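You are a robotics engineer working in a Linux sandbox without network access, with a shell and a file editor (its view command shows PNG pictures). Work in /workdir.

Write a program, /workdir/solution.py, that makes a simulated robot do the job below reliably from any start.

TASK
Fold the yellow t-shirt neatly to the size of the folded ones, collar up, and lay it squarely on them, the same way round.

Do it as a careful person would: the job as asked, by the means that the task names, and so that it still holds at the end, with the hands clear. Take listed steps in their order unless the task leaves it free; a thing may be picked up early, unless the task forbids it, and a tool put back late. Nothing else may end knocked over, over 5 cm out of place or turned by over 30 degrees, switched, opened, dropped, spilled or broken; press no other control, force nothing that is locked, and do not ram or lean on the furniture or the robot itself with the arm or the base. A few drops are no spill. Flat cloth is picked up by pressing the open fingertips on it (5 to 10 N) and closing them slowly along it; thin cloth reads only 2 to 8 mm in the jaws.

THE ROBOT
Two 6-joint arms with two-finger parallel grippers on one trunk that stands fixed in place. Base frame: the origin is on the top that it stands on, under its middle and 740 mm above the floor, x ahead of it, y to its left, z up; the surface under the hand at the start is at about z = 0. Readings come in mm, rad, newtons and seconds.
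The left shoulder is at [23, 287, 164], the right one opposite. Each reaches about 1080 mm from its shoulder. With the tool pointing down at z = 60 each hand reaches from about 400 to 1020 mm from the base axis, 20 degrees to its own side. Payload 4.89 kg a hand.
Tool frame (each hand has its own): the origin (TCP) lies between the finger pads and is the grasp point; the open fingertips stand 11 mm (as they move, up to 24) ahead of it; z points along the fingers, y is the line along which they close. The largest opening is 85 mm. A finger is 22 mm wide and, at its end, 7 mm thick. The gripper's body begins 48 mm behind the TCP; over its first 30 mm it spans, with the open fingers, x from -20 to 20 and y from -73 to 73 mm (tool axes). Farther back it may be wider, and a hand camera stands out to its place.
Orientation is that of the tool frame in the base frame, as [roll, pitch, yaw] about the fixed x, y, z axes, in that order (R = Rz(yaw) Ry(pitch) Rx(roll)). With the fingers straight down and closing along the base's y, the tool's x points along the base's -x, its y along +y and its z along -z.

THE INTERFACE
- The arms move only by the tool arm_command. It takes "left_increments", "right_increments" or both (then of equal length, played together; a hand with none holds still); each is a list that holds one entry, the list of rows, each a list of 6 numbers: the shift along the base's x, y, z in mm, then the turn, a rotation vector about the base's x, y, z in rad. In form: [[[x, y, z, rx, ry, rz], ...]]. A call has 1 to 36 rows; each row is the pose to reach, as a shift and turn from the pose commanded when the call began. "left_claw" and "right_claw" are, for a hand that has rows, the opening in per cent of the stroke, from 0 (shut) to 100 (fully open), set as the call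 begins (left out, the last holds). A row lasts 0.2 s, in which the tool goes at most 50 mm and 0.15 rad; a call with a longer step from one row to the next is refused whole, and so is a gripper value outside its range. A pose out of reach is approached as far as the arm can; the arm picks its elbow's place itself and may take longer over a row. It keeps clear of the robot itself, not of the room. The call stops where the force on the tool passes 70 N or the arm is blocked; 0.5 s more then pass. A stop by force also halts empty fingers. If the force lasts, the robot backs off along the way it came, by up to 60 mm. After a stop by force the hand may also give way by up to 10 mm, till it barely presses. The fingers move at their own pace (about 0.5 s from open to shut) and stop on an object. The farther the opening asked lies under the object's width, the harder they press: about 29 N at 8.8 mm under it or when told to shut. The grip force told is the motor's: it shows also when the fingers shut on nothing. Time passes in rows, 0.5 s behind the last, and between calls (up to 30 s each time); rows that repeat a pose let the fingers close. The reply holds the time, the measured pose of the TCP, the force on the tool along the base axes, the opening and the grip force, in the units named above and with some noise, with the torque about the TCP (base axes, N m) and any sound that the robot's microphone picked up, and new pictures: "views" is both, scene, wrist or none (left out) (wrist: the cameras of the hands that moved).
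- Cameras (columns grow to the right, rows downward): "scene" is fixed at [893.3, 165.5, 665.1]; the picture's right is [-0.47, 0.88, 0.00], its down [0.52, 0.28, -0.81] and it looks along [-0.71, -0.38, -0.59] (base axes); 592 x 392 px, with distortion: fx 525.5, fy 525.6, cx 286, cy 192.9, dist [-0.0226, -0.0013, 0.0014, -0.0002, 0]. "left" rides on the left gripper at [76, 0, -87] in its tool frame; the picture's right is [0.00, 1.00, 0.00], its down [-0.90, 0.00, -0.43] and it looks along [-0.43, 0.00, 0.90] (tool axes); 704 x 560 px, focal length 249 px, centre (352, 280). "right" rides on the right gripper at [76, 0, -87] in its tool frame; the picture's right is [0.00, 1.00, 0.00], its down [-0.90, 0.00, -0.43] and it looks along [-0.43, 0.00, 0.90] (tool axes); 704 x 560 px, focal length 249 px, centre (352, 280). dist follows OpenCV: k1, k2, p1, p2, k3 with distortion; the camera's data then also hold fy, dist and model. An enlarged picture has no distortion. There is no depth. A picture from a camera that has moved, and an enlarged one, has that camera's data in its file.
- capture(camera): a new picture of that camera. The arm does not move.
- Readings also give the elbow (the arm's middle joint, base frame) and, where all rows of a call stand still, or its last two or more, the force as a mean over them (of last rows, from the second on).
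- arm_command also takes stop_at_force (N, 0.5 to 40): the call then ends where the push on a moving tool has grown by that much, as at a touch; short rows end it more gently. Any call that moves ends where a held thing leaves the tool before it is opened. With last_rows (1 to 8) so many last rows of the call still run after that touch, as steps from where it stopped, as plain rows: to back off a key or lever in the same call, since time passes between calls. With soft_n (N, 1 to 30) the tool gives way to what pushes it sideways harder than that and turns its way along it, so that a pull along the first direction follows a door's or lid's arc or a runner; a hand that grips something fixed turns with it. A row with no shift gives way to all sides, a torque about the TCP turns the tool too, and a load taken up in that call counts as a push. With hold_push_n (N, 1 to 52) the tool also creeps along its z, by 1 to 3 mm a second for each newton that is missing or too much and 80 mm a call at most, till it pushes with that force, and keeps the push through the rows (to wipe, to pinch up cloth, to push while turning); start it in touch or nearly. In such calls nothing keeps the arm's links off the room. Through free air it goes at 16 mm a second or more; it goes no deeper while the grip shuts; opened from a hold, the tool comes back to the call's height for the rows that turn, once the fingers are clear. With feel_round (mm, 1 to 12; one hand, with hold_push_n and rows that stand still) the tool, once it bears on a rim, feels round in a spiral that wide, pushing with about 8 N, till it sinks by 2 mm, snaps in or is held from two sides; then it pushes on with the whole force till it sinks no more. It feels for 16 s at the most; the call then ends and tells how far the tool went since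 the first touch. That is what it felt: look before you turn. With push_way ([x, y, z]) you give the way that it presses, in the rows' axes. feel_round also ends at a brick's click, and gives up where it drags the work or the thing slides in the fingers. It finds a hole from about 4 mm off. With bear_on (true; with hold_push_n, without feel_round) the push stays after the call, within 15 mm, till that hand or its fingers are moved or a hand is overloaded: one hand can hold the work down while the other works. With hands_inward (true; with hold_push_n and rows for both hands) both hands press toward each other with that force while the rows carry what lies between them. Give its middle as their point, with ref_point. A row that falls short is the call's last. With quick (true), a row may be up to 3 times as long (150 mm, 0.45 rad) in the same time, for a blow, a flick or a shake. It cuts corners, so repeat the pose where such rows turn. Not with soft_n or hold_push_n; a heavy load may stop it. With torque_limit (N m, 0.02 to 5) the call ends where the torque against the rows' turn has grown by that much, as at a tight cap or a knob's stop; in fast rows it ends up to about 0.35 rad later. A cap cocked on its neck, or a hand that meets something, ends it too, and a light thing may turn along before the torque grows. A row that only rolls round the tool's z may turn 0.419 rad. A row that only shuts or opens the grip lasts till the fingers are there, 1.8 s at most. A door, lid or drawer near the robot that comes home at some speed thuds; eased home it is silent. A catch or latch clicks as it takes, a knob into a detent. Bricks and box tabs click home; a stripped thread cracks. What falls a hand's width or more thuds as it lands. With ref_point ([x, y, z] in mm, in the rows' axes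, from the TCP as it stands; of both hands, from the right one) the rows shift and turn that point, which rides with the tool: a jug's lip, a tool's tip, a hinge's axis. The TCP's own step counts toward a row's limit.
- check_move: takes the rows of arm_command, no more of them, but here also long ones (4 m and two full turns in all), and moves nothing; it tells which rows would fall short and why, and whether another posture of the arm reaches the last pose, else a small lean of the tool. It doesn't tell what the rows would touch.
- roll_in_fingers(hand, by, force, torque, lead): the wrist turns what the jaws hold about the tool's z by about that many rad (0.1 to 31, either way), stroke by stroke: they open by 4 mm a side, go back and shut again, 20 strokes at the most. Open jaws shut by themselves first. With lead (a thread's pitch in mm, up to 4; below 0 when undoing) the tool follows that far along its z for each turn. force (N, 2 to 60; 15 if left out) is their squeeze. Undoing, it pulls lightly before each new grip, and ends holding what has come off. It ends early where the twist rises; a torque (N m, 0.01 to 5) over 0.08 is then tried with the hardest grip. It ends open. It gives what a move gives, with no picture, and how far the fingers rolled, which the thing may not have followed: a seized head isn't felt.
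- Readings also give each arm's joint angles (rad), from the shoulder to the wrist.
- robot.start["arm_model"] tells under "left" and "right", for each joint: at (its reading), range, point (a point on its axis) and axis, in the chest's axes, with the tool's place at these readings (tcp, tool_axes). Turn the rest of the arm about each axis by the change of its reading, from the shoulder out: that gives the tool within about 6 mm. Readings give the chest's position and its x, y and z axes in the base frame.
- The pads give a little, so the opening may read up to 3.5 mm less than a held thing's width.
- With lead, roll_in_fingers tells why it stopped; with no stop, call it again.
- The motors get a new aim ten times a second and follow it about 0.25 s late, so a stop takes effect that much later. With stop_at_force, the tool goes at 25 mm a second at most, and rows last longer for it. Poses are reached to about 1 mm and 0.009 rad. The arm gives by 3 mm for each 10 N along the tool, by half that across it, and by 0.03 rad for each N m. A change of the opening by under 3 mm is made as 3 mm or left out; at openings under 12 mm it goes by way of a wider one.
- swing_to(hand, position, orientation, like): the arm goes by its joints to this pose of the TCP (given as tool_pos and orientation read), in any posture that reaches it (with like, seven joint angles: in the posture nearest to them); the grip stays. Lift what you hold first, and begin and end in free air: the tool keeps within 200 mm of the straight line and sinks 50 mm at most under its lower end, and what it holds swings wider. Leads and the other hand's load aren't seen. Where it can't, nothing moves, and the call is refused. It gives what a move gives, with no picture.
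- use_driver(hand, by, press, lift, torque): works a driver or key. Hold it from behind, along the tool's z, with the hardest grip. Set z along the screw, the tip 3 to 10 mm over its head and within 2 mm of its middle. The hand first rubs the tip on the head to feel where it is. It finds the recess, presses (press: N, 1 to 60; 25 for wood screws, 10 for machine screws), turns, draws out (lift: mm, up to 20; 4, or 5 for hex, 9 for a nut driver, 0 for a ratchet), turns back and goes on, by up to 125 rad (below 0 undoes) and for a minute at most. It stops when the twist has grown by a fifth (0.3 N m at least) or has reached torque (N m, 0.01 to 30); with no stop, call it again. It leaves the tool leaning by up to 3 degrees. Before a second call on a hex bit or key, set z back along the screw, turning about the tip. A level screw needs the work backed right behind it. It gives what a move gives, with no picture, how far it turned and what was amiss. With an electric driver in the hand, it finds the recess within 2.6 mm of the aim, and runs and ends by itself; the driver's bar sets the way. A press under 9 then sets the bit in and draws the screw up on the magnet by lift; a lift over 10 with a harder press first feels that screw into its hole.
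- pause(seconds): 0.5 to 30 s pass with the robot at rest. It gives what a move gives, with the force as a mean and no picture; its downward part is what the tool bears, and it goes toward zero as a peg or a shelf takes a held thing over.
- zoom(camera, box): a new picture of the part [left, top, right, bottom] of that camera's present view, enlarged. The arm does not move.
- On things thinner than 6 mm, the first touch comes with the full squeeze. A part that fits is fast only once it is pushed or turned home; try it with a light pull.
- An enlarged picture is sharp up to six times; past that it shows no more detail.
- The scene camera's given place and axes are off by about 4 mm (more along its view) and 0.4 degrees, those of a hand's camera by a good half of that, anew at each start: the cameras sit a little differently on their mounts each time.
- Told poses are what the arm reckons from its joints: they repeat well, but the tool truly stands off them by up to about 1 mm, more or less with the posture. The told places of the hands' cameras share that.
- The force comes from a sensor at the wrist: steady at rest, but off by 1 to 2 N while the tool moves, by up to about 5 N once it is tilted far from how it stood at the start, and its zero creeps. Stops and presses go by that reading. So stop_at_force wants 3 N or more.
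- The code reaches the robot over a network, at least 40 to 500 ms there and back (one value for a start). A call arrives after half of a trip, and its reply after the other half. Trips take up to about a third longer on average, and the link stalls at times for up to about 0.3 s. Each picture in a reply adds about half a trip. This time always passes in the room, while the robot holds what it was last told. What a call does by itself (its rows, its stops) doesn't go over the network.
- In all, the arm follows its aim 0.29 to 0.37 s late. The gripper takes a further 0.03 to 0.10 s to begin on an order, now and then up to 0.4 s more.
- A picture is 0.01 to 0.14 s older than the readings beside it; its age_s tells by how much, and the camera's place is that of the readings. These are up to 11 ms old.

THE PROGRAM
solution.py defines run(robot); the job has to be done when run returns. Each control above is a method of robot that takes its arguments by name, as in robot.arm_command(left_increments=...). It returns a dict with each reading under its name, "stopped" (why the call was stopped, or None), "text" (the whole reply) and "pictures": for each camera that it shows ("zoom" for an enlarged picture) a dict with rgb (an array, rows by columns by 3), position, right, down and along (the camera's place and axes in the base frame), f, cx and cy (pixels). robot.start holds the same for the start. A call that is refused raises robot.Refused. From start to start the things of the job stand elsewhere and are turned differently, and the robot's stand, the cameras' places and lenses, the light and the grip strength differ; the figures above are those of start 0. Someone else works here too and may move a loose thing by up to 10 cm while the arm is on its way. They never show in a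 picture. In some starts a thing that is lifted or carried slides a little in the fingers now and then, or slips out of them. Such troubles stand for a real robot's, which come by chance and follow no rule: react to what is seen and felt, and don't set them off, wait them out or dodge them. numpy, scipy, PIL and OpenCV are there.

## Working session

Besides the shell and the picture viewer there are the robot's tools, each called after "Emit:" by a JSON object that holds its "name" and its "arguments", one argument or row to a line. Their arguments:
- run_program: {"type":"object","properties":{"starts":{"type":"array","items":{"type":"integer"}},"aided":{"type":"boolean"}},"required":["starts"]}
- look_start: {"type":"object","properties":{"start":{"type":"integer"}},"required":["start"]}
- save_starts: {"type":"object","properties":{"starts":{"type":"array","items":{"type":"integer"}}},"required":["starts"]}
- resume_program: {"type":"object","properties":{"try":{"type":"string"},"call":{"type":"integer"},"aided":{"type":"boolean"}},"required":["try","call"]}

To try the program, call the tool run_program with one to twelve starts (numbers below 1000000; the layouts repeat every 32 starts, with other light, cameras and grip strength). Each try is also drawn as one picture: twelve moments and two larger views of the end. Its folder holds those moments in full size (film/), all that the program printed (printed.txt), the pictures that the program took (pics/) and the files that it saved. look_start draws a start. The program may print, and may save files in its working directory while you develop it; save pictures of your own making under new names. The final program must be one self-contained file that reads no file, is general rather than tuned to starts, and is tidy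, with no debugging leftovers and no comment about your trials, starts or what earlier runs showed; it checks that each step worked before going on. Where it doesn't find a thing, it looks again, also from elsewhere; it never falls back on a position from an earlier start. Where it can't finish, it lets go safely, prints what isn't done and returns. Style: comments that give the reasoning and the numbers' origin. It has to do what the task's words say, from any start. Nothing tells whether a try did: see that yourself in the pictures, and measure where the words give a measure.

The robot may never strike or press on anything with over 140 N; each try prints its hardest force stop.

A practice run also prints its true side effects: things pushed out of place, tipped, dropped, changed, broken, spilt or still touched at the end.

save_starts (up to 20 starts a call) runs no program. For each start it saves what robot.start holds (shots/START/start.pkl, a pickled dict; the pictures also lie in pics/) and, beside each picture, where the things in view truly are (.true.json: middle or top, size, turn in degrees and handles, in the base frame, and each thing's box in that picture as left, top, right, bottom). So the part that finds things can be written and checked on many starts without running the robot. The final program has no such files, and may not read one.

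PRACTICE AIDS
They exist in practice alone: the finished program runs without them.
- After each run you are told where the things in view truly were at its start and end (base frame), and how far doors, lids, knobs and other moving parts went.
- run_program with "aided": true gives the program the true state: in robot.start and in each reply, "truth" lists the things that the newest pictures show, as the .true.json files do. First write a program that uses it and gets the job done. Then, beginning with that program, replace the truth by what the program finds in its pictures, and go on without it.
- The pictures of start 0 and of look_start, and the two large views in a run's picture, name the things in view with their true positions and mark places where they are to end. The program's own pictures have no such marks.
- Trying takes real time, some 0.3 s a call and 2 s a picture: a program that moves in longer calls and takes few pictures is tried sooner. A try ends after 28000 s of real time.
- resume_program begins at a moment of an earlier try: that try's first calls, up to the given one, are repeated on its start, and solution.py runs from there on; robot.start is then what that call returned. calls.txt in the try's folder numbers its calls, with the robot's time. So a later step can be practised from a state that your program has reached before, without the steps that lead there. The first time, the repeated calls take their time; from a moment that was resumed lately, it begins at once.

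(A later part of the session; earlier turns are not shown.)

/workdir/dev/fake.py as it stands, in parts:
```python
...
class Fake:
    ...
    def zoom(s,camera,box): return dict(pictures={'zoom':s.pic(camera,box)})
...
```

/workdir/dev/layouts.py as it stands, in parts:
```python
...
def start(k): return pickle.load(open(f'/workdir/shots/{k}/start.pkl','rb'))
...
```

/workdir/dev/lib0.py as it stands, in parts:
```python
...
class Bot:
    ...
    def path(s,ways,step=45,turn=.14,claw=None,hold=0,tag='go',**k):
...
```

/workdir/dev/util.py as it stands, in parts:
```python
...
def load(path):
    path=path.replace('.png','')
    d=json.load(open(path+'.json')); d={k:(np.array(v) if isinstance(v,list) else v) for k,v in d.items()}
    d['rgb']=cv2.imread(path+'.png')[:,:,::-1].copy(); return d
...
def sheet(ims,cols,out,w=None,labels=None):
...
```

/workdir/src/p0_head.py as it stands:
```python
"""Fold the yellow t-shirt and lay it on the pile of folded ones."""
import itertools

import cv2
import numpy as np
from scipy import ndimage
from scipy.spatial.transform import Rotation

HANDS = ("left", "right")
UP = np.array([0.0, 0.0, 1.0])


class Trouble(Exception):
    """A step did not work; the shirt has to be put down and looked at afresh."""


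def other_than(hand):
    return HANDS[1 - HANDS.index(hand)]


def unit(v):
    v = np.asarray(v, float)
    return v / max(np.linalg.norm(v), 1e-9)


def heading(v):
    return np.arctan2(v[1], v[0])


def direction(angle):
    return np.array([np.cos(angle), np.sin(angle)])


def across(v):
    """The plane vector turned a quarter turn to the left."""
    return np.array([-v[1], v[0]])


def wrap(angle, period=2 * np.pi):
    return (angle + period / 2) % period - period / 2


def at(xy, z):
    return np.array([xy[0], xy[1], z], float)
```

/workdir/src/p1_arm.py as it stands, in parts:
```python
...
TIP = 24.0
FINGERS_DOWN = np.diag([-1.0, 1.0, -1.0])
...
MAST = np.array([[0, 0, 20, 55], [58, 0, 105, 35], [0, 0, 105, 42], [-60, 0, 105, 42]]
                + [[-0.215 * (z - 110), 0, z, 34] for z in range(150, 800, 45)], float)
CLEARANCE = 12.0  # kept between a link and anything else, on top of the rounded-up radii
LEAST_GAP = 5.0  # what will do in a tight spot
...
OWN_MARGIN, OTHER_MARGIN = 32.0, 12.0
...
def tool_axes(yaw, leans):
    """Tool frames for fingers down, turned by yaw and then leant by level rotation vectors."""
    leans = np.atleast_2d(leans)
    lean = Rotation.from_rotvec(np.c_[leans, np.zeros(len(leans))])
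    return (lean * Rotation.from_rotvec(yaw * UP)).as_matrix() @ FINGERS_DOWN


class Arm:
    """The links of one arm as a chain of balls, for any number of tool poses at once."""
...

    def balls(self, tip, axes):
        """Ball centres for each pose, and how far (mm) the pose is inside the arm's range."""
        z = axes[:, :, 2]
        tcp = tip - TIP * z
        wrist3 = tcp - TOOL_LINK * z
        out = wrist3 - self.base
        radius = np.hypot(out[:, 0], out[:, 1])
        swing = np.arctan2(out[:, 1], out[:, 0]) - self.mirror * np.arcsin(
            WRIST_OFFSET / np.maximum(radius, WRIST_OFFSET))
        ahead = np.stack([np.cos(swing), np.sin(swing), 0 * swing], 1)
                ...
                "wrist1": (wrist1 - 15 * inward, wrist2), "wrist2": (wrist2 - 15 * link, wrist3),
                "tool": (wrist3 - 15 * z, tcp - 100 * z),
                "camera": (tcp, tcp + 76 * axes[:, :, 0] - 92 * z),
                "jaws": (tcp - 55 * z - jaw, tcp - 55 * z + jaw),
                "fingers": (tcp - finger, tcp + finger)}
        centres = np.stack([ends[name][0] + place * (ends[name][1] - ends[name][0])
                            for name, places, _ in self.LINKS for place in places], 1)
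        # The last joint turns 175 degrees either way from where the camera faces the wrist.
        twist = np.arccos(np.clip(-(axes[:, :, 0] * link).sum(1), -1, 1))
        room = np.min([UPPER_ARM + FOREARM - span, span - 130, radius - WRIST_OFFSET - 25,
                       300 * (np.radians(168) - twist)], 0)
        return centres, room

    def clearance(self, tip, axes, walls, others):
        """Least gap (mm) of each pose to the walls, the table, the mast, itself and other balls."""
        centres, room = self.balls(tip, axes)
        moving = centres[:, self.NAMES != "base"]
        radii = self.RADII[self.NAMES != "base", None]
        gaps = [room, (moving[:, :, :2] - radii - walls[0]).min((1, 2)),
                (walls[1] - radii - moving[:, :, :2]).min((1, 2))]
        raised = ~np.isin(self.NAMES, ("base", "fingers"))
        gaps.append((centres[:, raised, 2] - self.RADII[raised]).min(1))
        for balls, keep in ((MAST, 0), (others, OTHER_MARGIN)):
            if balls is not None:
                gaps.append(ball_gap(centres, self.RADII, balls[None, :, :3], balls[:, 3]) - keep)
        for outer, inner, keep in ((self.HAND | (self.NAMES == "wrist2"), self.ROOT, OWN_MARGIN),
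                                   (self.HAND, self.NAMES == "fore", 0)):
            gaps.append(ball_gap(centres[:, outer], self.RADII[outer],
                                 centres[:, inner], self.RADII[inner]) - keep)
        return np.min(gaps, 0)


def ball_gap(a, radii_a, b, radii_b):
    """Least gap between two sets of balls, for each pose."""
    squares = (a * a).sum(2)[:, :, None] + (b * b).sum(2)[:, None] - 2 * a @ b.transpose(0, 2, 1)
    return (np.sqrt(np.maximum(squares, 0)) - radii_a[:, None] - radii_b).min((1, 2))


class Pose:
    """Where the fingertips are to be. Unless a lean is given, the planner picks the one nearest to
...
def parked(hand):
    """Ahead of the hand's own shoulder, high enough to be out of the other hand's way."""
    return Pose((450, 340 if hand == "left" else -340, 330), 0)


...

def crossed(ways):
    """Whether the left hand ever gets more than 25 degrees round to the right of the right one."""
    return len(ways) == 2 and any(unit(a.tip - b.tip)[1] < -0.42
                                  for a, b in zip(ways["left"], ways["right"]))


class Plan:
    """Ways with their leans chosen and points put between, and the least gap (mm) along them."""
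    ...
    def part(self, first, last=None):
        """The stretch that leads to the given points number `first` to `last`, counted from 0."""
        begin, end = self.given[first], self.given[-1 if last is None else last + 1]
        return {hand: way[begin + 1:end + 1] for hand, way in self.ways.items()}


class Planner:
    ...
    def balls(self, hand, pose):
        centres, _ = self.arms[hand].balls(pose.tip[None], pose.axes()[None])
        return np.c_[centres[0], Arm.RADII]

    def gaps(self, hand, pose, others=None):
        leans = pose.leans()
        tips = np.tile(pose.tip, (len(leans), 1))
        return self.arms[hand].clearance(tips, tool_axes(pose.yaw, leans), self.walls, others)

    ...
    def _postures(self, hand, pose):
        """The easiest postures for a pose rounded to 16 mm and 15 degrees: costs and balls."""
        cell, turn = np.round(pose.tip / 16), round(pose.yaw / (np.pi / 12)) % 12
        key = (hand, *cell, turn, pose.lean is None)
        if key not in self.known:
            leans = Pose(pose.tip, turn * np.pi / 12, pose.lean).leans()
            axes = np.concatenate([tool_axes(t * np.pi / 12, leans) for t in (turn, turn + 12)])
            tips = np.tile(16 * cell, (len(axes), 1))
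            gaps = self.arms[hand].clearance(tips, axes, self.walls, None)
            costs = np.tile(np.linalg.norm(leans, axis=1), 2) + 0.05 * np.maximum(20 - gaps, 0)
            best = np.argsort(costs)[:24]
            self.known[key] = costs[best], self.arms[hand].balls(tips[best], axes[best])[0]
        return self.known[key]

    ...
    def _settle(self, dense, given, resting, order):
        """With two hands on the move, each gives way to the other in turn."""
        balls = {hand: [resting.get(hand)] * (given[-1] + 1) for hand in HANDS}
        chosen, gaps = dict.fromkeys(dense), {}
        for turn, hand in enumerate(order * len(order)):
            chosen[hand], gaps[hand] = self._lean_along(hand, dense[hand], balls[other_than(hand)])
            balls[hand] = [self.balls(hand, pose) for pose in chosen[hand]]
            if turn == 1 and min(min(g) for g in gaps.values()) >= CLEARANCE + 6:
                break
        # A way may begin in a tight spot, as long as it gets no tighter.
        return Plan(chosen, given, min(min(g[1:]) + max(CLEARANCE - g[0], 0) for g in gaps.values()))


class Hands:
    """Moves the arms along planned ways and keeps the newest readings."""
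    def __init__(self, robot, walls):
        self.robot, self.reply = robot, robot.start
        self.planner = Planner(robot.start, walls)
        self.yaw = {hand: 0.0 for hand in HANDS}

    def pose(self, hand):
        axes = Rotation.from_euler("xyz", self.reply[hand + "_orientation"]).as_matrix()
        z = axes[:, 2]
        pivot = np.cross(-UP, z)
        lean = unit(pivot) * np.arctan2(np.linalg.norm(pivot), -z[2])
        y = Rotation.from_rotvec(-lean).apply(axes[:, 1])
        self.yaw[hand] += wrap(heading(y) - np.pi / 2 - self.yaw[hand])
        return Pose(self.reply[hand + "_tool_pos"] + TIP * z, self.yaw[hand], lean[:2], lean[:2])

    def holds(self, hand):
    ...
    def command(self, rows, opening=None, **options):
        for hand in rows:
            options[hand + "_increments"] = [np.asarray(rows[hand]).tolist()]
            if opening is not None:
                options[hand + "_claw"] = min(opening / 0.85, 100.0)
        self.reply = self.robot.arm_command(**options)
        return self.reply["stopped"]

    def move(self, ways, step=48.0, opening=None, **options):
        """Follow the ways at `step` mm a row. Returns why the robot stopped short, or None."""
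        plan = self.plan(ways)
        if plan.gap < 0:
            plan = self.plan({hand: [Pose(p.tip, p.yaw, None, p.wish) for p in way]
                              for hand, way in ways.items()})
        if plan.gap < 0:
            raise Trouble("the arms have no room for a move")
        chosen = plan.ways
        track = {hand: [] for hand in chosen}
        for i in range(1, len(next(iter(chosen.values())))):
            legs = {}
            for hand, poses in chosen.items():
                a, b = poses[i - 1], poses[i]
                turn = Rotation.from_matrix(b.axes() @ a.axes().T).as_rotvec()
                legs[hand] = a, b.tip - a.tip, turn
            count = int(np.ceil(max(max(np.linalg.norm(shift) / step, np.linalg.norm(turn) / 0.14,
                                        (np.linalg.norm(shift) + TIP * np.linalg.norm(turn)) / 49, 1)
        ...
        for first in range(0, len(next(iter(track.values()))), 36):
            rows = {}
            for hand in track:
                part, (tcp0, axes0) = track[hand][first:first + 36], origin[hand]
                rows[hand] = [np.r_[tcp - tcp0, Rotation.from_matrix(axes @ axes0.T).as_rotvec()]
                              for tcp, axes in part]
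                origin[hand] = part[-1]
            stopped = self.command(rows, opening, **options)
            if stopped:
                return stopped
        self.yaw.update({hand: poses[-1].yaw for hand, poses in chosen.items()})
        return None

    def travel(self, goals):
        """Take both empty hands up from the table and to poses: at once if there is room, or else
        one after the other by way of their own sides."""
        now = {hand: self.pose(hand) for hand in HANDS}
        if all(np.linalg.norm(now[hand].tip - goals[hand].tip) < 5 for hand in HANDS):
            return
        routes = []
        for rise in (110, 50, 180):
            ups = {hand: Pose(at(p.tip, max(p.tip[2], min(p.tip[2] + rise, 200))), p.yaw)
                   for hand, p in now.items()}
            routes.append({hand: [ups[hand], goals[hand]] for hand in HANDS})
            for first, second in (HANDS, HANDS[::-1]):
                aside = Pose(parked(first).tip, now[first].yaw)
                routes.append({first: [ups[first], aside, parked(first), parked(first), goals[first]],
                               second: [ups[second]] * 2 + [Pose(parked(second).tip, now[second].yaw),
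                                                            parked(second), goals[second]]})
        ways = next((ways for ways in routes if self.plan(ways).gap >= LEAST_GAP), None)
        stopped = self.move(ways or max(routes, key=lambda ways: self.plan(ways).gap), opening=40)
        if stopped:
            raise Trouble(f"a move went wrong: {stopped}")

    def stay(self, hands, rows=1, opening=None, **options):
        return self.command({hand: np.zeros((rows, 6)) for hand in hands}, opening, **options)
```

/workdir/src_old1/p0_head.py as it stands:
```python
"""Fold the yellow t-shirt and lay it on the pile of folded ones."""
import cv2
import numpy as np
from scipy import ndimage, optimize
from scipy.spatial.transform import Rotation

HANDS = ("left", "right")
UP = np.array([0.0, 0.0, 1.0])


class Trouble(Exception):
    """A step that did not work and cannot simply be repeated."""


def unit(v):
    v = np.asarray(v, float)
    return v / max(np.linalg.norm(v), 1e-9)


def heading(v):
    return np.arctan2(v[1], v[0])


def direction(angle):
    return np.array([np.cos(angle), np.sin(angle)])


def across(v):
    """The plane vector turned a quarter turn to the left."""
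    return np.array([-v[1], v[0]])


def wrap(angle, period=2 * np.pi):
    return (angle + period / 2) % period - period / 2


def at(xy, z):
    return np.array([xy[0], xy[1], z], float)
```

Emit:
{"name": "run_program", "arguments": {
  "starts": [29,22],
  "aided": true
}}

```text
start 29: the program ran to its end; ended at 16 s after 4 calls; force stops 0; side effects: none; picture: runs/016_start29/film.png
truly, at the start (base frame, mm): yellow t-shirt middle [301.0, 23.0, 26.0], its own corners (two of the hem, then the upper outer ends) [[282.0, 27.0, 1.0], [324.0, -25.0, 1.0], [350.0, -58.0, 5.0], [225.0, 87.0, 1.0]], the middle of its top edge [317.0, -91.0, 1.0], 24% lying open; folded teal t-shirt middle [306.0, 251.0, 31.0], turned 101.0 degrees; folded blue t-shirt middle [295.0, 239.0, 10.0], turned 99.0 degrees
truly, at the end (base frame, mm): yellow t-shirt middle [301.0, 23.0, 26.0], its own corners (two of the hem, then the upper outer ends) [[282.0, 27.0, 1.0], [324.0, -25.0, 1.0], [350.0, -58.0, 5.0], [225.0, 87.0, 1.0]], the middle of its top edge [317.0, -91.0, 1.0], 24% lying open

start 22: the program crashed; ended at 2 s after 1 calls; force stops 0; side effects: none; picture: runs/016_start22/film.png
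truly, at the start (base frame, mm): yellow t-shirt middle [299.0, 90.0, 26.0], its own corners (two of the hem, then the upper outer ends) [[281.0, 95.0, 1.0], [321.0, 41.0, 1.0], [346.0, 8.0, 5.0], [226.0, 157.0, 1.0]], the middle of its top edge [311.0, -24.0, 1.0], 24% lying open; folded teal t-shirt middle [313.0, 344.0, 31.0], turned 94.0 degrees; folded blue t-shirt middle [301.0, 338.0, 10.0], turned 91.0 degrees
truly, at the end (base frame, mm): yellow t-shirt middle [299.0, 90.0, 26.0], its own corners (two of the hem, then the upper outer ends) [[281.0, 95.0, 1.0], [321.0, 41.0, 1.0], [346.0, 8.0, 5.0], [226.0, 157.0, 1.0]], the middle of its top edge [311.0, -24.0, 1.0], 24% lying open; folded teal t-shirt middle [313.0, 344.0, 31.0], turned 94.0 degrees; folded blue t-shirt middle [301.0, 338.0, 10.0], turned 91.0 degrees
Traceback (most recent call last):
  File "solution.py", line 1338, in run
    H.move({'left':[Pose((94,-231,124),rad(-31))]}); log(H.reply['text'])
    ~~~~~~^^^^^^^^^^^^^^^^^^^^^^^^^^^^^^^^^^^^^^^^^
  File "solution.py", line 1297, in _move
    try: return _mv(self,ways,*a,**k)
                ~~~^^^^^^^^^^^^^^^^^^
  File "solution.py", line 390, in move
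    raise Trouble("the arms have no room for a move")
<run_path>.Trouble: the arms have no room for a move
```

```bash
cd /workdir && for k in 29 22; do sed 's/array//g' runs/016_start$k/log.txt | grep -v -E 'force|torque|opening|chest|^time' | cut -c1-900; echo; done
```

```text
  #1 arm_ 11r {'claw': 47} real 3/3 t 3.0 | l [450, 337, 354] F[0, 0, 0] o40.3 | r [378, -148, 524] F[0, 0, 0] o40.0 
gap 23.462797203227794 [(([ 378., -148.,  500.]), 0, ([-0., -0.])), (([ 363., -166.,  462.]), 19, ([-0., -0.])), (([ 349., -185.,  423.]), 38, ([-0., -0.])), (([ 335., -203.,  385.]), 57, ([0., 0.])), (([ 320., -221.,  346.]), 76, ([-4.,  7.])), (([ 306., -239.,  308.]), 95, ([-8., 14.])), (([ 292., -257.,  270.]), 114, ([-8., 14.])), (([ 277., -276.,  231.]), 133, ([-12.,  21.])), (([ 263., -294.,  193.]), 152, ([-12.,  21.])), (([ 249., -312.,  155.]), 171, ([-12.,  21.])), (([ 234., -330.,  116.]), 190, ([ 0., 24.])), (([ 220., -348.,   78.]), 209, ([-12.,  21.])), (([ 220., -348.,   21.]), 209, ([-10.,  17.]))]
CHECK {'stopped': None, 'text': 'every row is in reach', 'every row is in reach': '', 'truth': [{'name': 'yellow t-shirt', 'centre': [301.0, 23.0, 26.0], 'corners': [[416.0, 3.0, 5.0], [352.0, 109.0, 31.0], [189.0, 100.0, 8.0], [282.0, -90.0, 8.0]], 'top_z': 73.0, 'own_corners': [[282.0, 27.0, 1.0], [324.0, -25.0, 1.0], [350.0, -58.0, 5.0], [225.0, 87.0, 1.0]], 'lies_open': 0.24, 'neck': [317.0, -91.0, 1.0]}, {'name': 'folded teal t-shirt', 'centre': [306.0, 251.0, 31.0], 'size': [189.0, 229.0, 21.0], 'yaw': 101.0, 'tilt': 0, 'foot_top_z': [21.0, 42.0]}, {'name': 'folded blue t-shirt', 'centre': [295.0, 239.0, 10.0], 'size': [189.0, 229.0, 21.0], 'yaw': 99.0, 'tilt': 0, 'foot_top_z': [-2.0, 22.0]}], 'pictures': {}}
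  #2 arm_ 36r {} real 8/12 t 10.0 | l [480, -189, 136] F[0, 0, 0] o40.3 | r [252, -313, 163] F[0, 1, 0] o40.0 
left_tool_pos: [479.7, -189.2, 136.4]
left_orientation: [3.124, 0.009, -2.704]
left_joint angles: [0.791, 0.654, 0.0, 1.232, 1.873, 1.587, 1.229]
left_elbow: [237.0, 231.1, 501.0]
right_tool_pos: [252.3, -313.3, 162.7]
right_orientation: [2.982, 0.366, -0.067]
right_joint angles: [0.017, -0.442, 0.0, 2.337, 1.518, 1.698, -3.063]
right_elbow: [-122.1, -415.9, 548.0]
right hand out of reach, approached as far as the arm can: row 29 (row 29: joint 6 at its end (1 is at the shoulder); short by 7.0 mm and 0.07 rad)
left joints allow a turn about the tool's z of: [4.189, -1.745]
right joints allow a turn about the tool's z of: [6.109, 0.0]
[ 243.5836334  -316.53768974  140.57439677] 177.85694259963955 [-7.93714113 21.36802392]
  #3 arm_ 27r {} real 7/19 t 16.4 | r [378, -148, 524] F[0, 0, 0] o40.0 
left_tool_pos: [479.8, -188.9, 136.5]
left_orientation: [3.126, 0.009, -2.704]
left_joint angles: [0.791, 0.653, 0.0, 1.234, 1.874, 1.585, 1.229]
left_elbow: [237.1, 232.0, 502.0]
right_tool_pos: [378.2, -148.4, 523.8]
right_orientation: [-3.138, 0.0, -3.141]
right_joint angles: [0.382, -0.12, 0.0, 1.215, 1.093, 1.574, 0.384]
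right_elbow: [10.1, -433.1, 586.1]
right joints allow a turn about the tool's z of: [2.618, -3.316]

  #1 arm_ 7r {'claw': 47} real 3/3 t 2.3 | l [450, 340, 354] F[0, -1, 0] o40.0 | r [450, -340, 353] F[0, 0, 0] o40.0 
@ noroom -36 {'left': ([450, 340, 330], 0, [0, 0]), 'right': ([450, -340, 329], 0, [0, 0])} -> {'left': [([94, -231, 124], -31, None)]}
```

```bash
cd /workdir && cat > /tmp/d.py <<'E'
import sys; sys.path.insert(0,'/workdir/dev')
from util import *
import layouts as LY
exec(open('/workdir/src/p0_head.py').read()+open('/workdir/src/p1_arm.py').read())
p=sorted(glob.glob('/workdir/runs/015_start22/pics/*zoom.png'))[-3]; c=load(p); print(p)
Cm=np.array([c['right'],c['down'],c['along']]).T; Ct=np.array([[0,1,0],[-.9024,0,-.4309],[-.4309,0,.9024]]).T
ax=Cm@Ct.T; tcp=c['position']-ax@[76,0,-87]; print(tcp,Rotation.from_matrix(ax@FINGERS_DOWN.T).as_rotvec(degrees=True))
arm=Arm('left',LY.start(22))
for t in (tcp,tcp+(13,-1,1)):
    B,room=arm.balls((t+TIP*ax[:,2])[None],ax[None]); B=B[0]
    d=np.linalg.norm(B[:,None]-MAST[:,:3],axis=2)-Arm.RADII[:,None]-MAST[:,3]
    for n,b,r,g in zip(Arm.NAMES,B,Arm.RADII,d.min(1)):
        if n in('shoulder','upper','elbow','fore'): print(n,b.round(),'mast',round(g),'back',round(b[0]-r))
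    break
E
python3 /tmp/d.py; python3 - <<'E'
import sys; sys.path.insert(0,'/workdir/dev')
from util import *
ims=[cv2.imread(p)[:,:,::-1] for p in sorted(glob.glob('/workdir/runs/015_start22/pics/*zoom.png'))[-3:-2]]+[cv2.imread(f'/workdir/shots/{k}/pics/000_scene.png')[:,:,::-1] for k in (22,18)]
sheet(ims,3,'/workdir/tmp/a.png',w=520)
E
```

```text
/workdir/runs/015_start22/pics/079_zoom.png
[179.63264959  17.2226256  397.42430858] [-52.44953319  33.44495566   3.03857105]
shoulder [ 60. 420. 164.] mast 323 back -3
shoulder [ 36. 349. 164.] mast 251 back -27
shoulder [ 12. 278. 164.] mast 179 back -51
upper [-12. 299. 220.] mast 214 back -64
upper [-40. 308. 277.] mast 222 back -92
upper [-68. 318. 333.] mast 232 back -120
upper [-96. 327. 390.] mast 244 back -148
upper [-124.  336.  446.] mast 254 back -176
upper [-153.  346.  503.] mast 266 back -205
elbow [-175.  341.  540.] mast 254 back -237
elbow [-151.  412.  540.] mast 320 back -213
elbow [-127.  483.  540.] mast 388 back -189
fore [-72. 463. 541.] mast 384 back -118
fore [-16. 443. 542.] mast 370 back -62
fore [ 39. 424. 544.] mast 363 back -7
fore [ 94. 404. 545.] mast 364 back 48
fore [150. 384. 546.] mast 372 back 104
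fore [205. 364. 547.] mast 388 back 159
```

View /workdir/tmp/a.png

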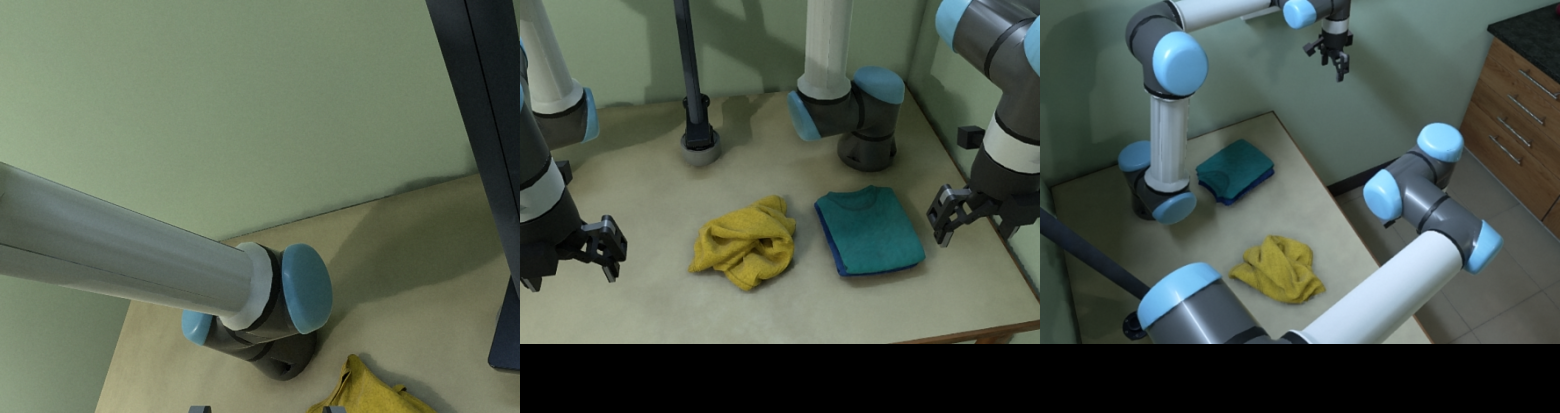

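```bash
cd /workdir && python3 - <<'E'
p='src/p1_arm.py'; s=open(p).read()
s=s.replace('''    def balls(self, tip, axes):
        """Ball centres for each pose, and how far (mm) the pose is inside the arm's range."""''','''    def balls(self, tip, axes, yaw=None):
        """Ball centres for each pose, and how far (mm) the pose is inside the arm's range.
        The yaw, where it is given, tells which way round the last joint got there."""''')
s=s.replace('''        twist = np.arccos(np.clip(-(axes[:, :, 0] * link).sum(1), -1, 1))
''','''        twist = np.arctan2((axes[:, :, 1] * link).sum(1), -(axes[:, :, 0] * link).sum(1))
        if yaw is not None:
            twist = swing - yaw + wrap(twist - swing + yaw)
''').replace("300 * (np.radians(168) - twist)","300 * (np.radians(170) - np.abs(twist))")
s=s.replace('''    def clearance(self, tip, axes, walls, others):
        """Least gap (mm) of each pose to the walls, the table, the mast, itself and other balls."""
        centres, room = self.balls(tip, axes)''','''    def clearance(self, tip, axes, yaw, walls, others):
        """Least gap (mm) of each pose to the walls, the table, the mast, itself and the other arm."""
        centres, room = self.balls(tip, axes, yaw)''')
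s=s.replace('''        for balls, keep in ((MAST, 0), (others, OTHER_MARGIN)):
            if balls is not None:
                gaps.append(ball_gap(centres, self.RADII, balls[None, :, :3], balls[:, 3]) - keep)
''','''        gaps.append(ball_gap(centres, self.RADII, MAST[None, :, :3], MAST[:, 3]))
        if others is not None:
            gaps.append(ball_gap(centres, self.RADII, others, self.RADII) - OTHER_MARGIN)
''')
s=s.replace('''        centres, _ = self.arms[hand].balls(pose.tip[None], pose.axes()[None])
        return np.c_[centres[0], Arm.RADII]
''','''        return self.arms[hand].balls(pose.tip[None], pose.axes()[None])[0]
''')
s=s.replace("clearance(tips, tool_axes(pose.yaw, leans), self.walls, others)","clearance(tips, tool_axes(pose.yaw, leans), pose.yaw, self.walls, others)")
s=s.replace("clearance(tips, axes, self.walls, None)","clearance(tips, axes, None, self.walls, None)")
s=s.replace('''        # A way may begin in a tight spot, as long as it gets no tighter.
        return Plan(chosen, given, min(min(g[1:]) + max(CLEARANCE - g[0], 0) for g in gaps.values()))
''','''        # The verdict takes in the poses halfway between, where a quick change of lean may cut a corner.
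        tracks = {hand: resampled(way, [2] * given[-1]) for hand, way in chosen.items()}
        balls = {**resting, **{hand: self.arms[hand].balls(*track)[0] for hand, track in tracks.items()}}
        gaps = np.min([self.arms[hand].clearance(*track, self.walls, balls[other_than(hand)])
                       for hand, track in tracks.items()], 0)
        # A way may begin in a tight spot, as long as it gets no tighter and soon leaves it.
        gaps[1:5] += max(CLEARANCE - gaps[0], 0)
        return Plan(chosen, given, gaps[1:].min())
''')
s=s.replace('''def crossed(ways):''','''def resampled(way, counts):
    """Tips, tool frames and yaws along a way, with each leg cut into so many even steps."""
    marks = np.concatenate([[0]] + [i + np.arange(1, n + 1) / n for i, n in enumerate(counts)])
    values = np.array([np.r_[pose.tip, pose.yaw] for pose in way])
    values = np.stack([np.interp(marks, range(len(way)), column) for column in values.T], 1)
    turns = Slerp(range(len(way)), Rotation.from_matrix([pose.axes() for pose in way]))
    return values[:, :3], turns(marks).as_matrix(), values[:, 3]


def crossed(ways):''')
a=s.index("        chosen = plan.ways\n        track = "); b=s.index("    def travel(self")
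s=s[:a]+'''        counts = 1
        for way in plan.ways.values():
            shifts = np.linalg.norm(np.diff([pose.tip for pose in way], axis=0), axis=1)
            frames = Rotation.from_matrix([pose.axes() for pose in way])
            turns = (frames[1:] * frames[:-1].inv()).magnitude()
            counts = np.max(np.broadcast_arrays(counts, shifts / step, turns / 0.14,
                                                (shifts + TIP * turns) / 49), 0)
        tracks = {hand: resampled(way, np.ceil(counts).astype(int)) for hand, way in plan.ways.items()}
        for first in range(0, int(np.ceil(counts).sum()), 36):
            rows, ends = {}, {}
            for hand, track in tracks.items():
                tips, axes, yaws = (values[first:first + 37] for values in track)
                tcps = tips - TIP * axes[:, :, 2]
                rows[hand] = np.c_[tcps[1:] - tcps[0], Rotation.from_matrix(axes[1:] @ axes[0].T).as_rotvec()]
                ends[hand] = tips[-1], yaws[-1]
            stopped = self.command(rows, opening, **options)
            if stopped or any(np.linalg.norm(self.pose(hand).tip - tip) > 20 for hand, (tip, _) in ends.items()):
                return stopped or "an arm fell short"
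        return None

'''+s[b:]
s=s.replace("ends[hand] = tips[-1], yaws[-1]","ends[hand] = tips[-1]").replace("for hand, (tip, _) in ends.items()","for hand, tip in ends.items()").replace("tips, axes, yaws = (values","tips, axes, _ = (values")
s=s.replace('''        self.yaw[hand] += wrap(heading(y) - np.pi / 2 - self.yaw[hand])
        return Pose(self.reply[hand + "_tool_pos"] + TIP * z, self.yaw[hand], lean[:2], lean[:2])
''','''        # The first and the last joint tell how many whole turns belong to the yaw.
        joints = self.reply[hand + "_joint angles"]
        rough = self.planner.arms[hand].mirror * (joints[0] - joints[-1])
        yaw = rough + wrap(heading(y) - np.pi / 2 - rough)
        return Pose(self.reply[hand + "_tool_pos"] + TIP * z, yaw, lean[:2], lean[:2])
''').replace("        self.yaw = {hand: 0.0 for hand in HANDS}\n","")
a=s.index("        routes = []\n"); b=s.index("        if stopped:\n            raise Trouble(f\"a move went wrong")
s=s[:a]+'''        routes = []
        for rise in (110, 50):
            ups = {hand: Pose(at(p.tip, max(p.tip[2], min(p.tip[2] + rise, 200))), p.yaw)
                   for hand, p in now.items()}
            outs = {hand: Pose((max(p.tip[0], 340), *p.tip[1:]), p.yaw) for hand, p in ups.items()}
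            routes.append({hand: [ups[hand], goals[hand]] for hand in HANDS})
            routes.append({hand: [ups[hand], outs[hand], goals[hand]] for hand in HANDS})
            for first, second in (HANDS, HANDS[::-1]):
                leave = {hand: [outs[hand], Pose(parked(hand).tip, now[hand].yaw)] for hand in HANDS}
                routes.append({first: [ups[first], *leave[first], *[parked(first)] * 2, goals[first]],
                               second: [ups[second]] * 3 + leave[second] + [goals[second]]})
        best = None
        for ways in routes:
            plan = self.plan(ways)
            if best is None or (plan.gap < LEAST_GAP, plan.cost) < (best.gap < LEAST_GAP, best.cost):
                best = plan
            if best.gap >= CLEARANCE and best.cost < 1:
                break
        stopped = self.move(best.part(0), opening=40)
'''+s[b:]
open(p,'w').write(s)
p='src/p0_head.py'; s=open(p).read()
s=s.replace("import Rotation","import Rotation, Slerp"); open(p,'w').write(s)
E
cat > /tmp/d.py <<'E'
import sys; sys.path.insert(0,'/workdir/dev')
import layouts as LY
exec(open('/workdir/src/p0_head.py').read()+open('/workdir/src/p1_arm.py').read())
st=LY.start(29); print([k for k in st if 'joint' in k])
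for hand,tcp,rpy,j in (('left',[479.7,-189.2,136.4],[3.124,0.009,-2.704],[0.791,1.229]),('right',[252.3,-313.3,162.7],[2.982,0.366,-0.067],[0.017,-3.063]),('right',[378.2,-148.4,523.8],[-3.138,0,-3.141],[0.382,0.384])):
    class R: start=dict(st,**{hand+'_tool_pos':np.array(tcp),hand+'_orientation':rpy,hand+'_joint angles':j})
    H=Hands(R,None); p=H.pose(hand); _,room=H.planner.arms[hand].balls(p.tip[None],p.axes()[None],p.yaw); print(hand,np.degrees(p.yaw),170-np.degrees(room/300),np.degrees(j[1]))
E
python3 /tmp/d.py
```

```text
['left_joint angles', 'right_joint angles']
left 25.076748275840096 [141.406246] 70.41651302157818
right 177.85694259963958 [175.34350664] -175.49697264857116
right 0.03395654940843502 [142.15170392] 22.001579333023614
```

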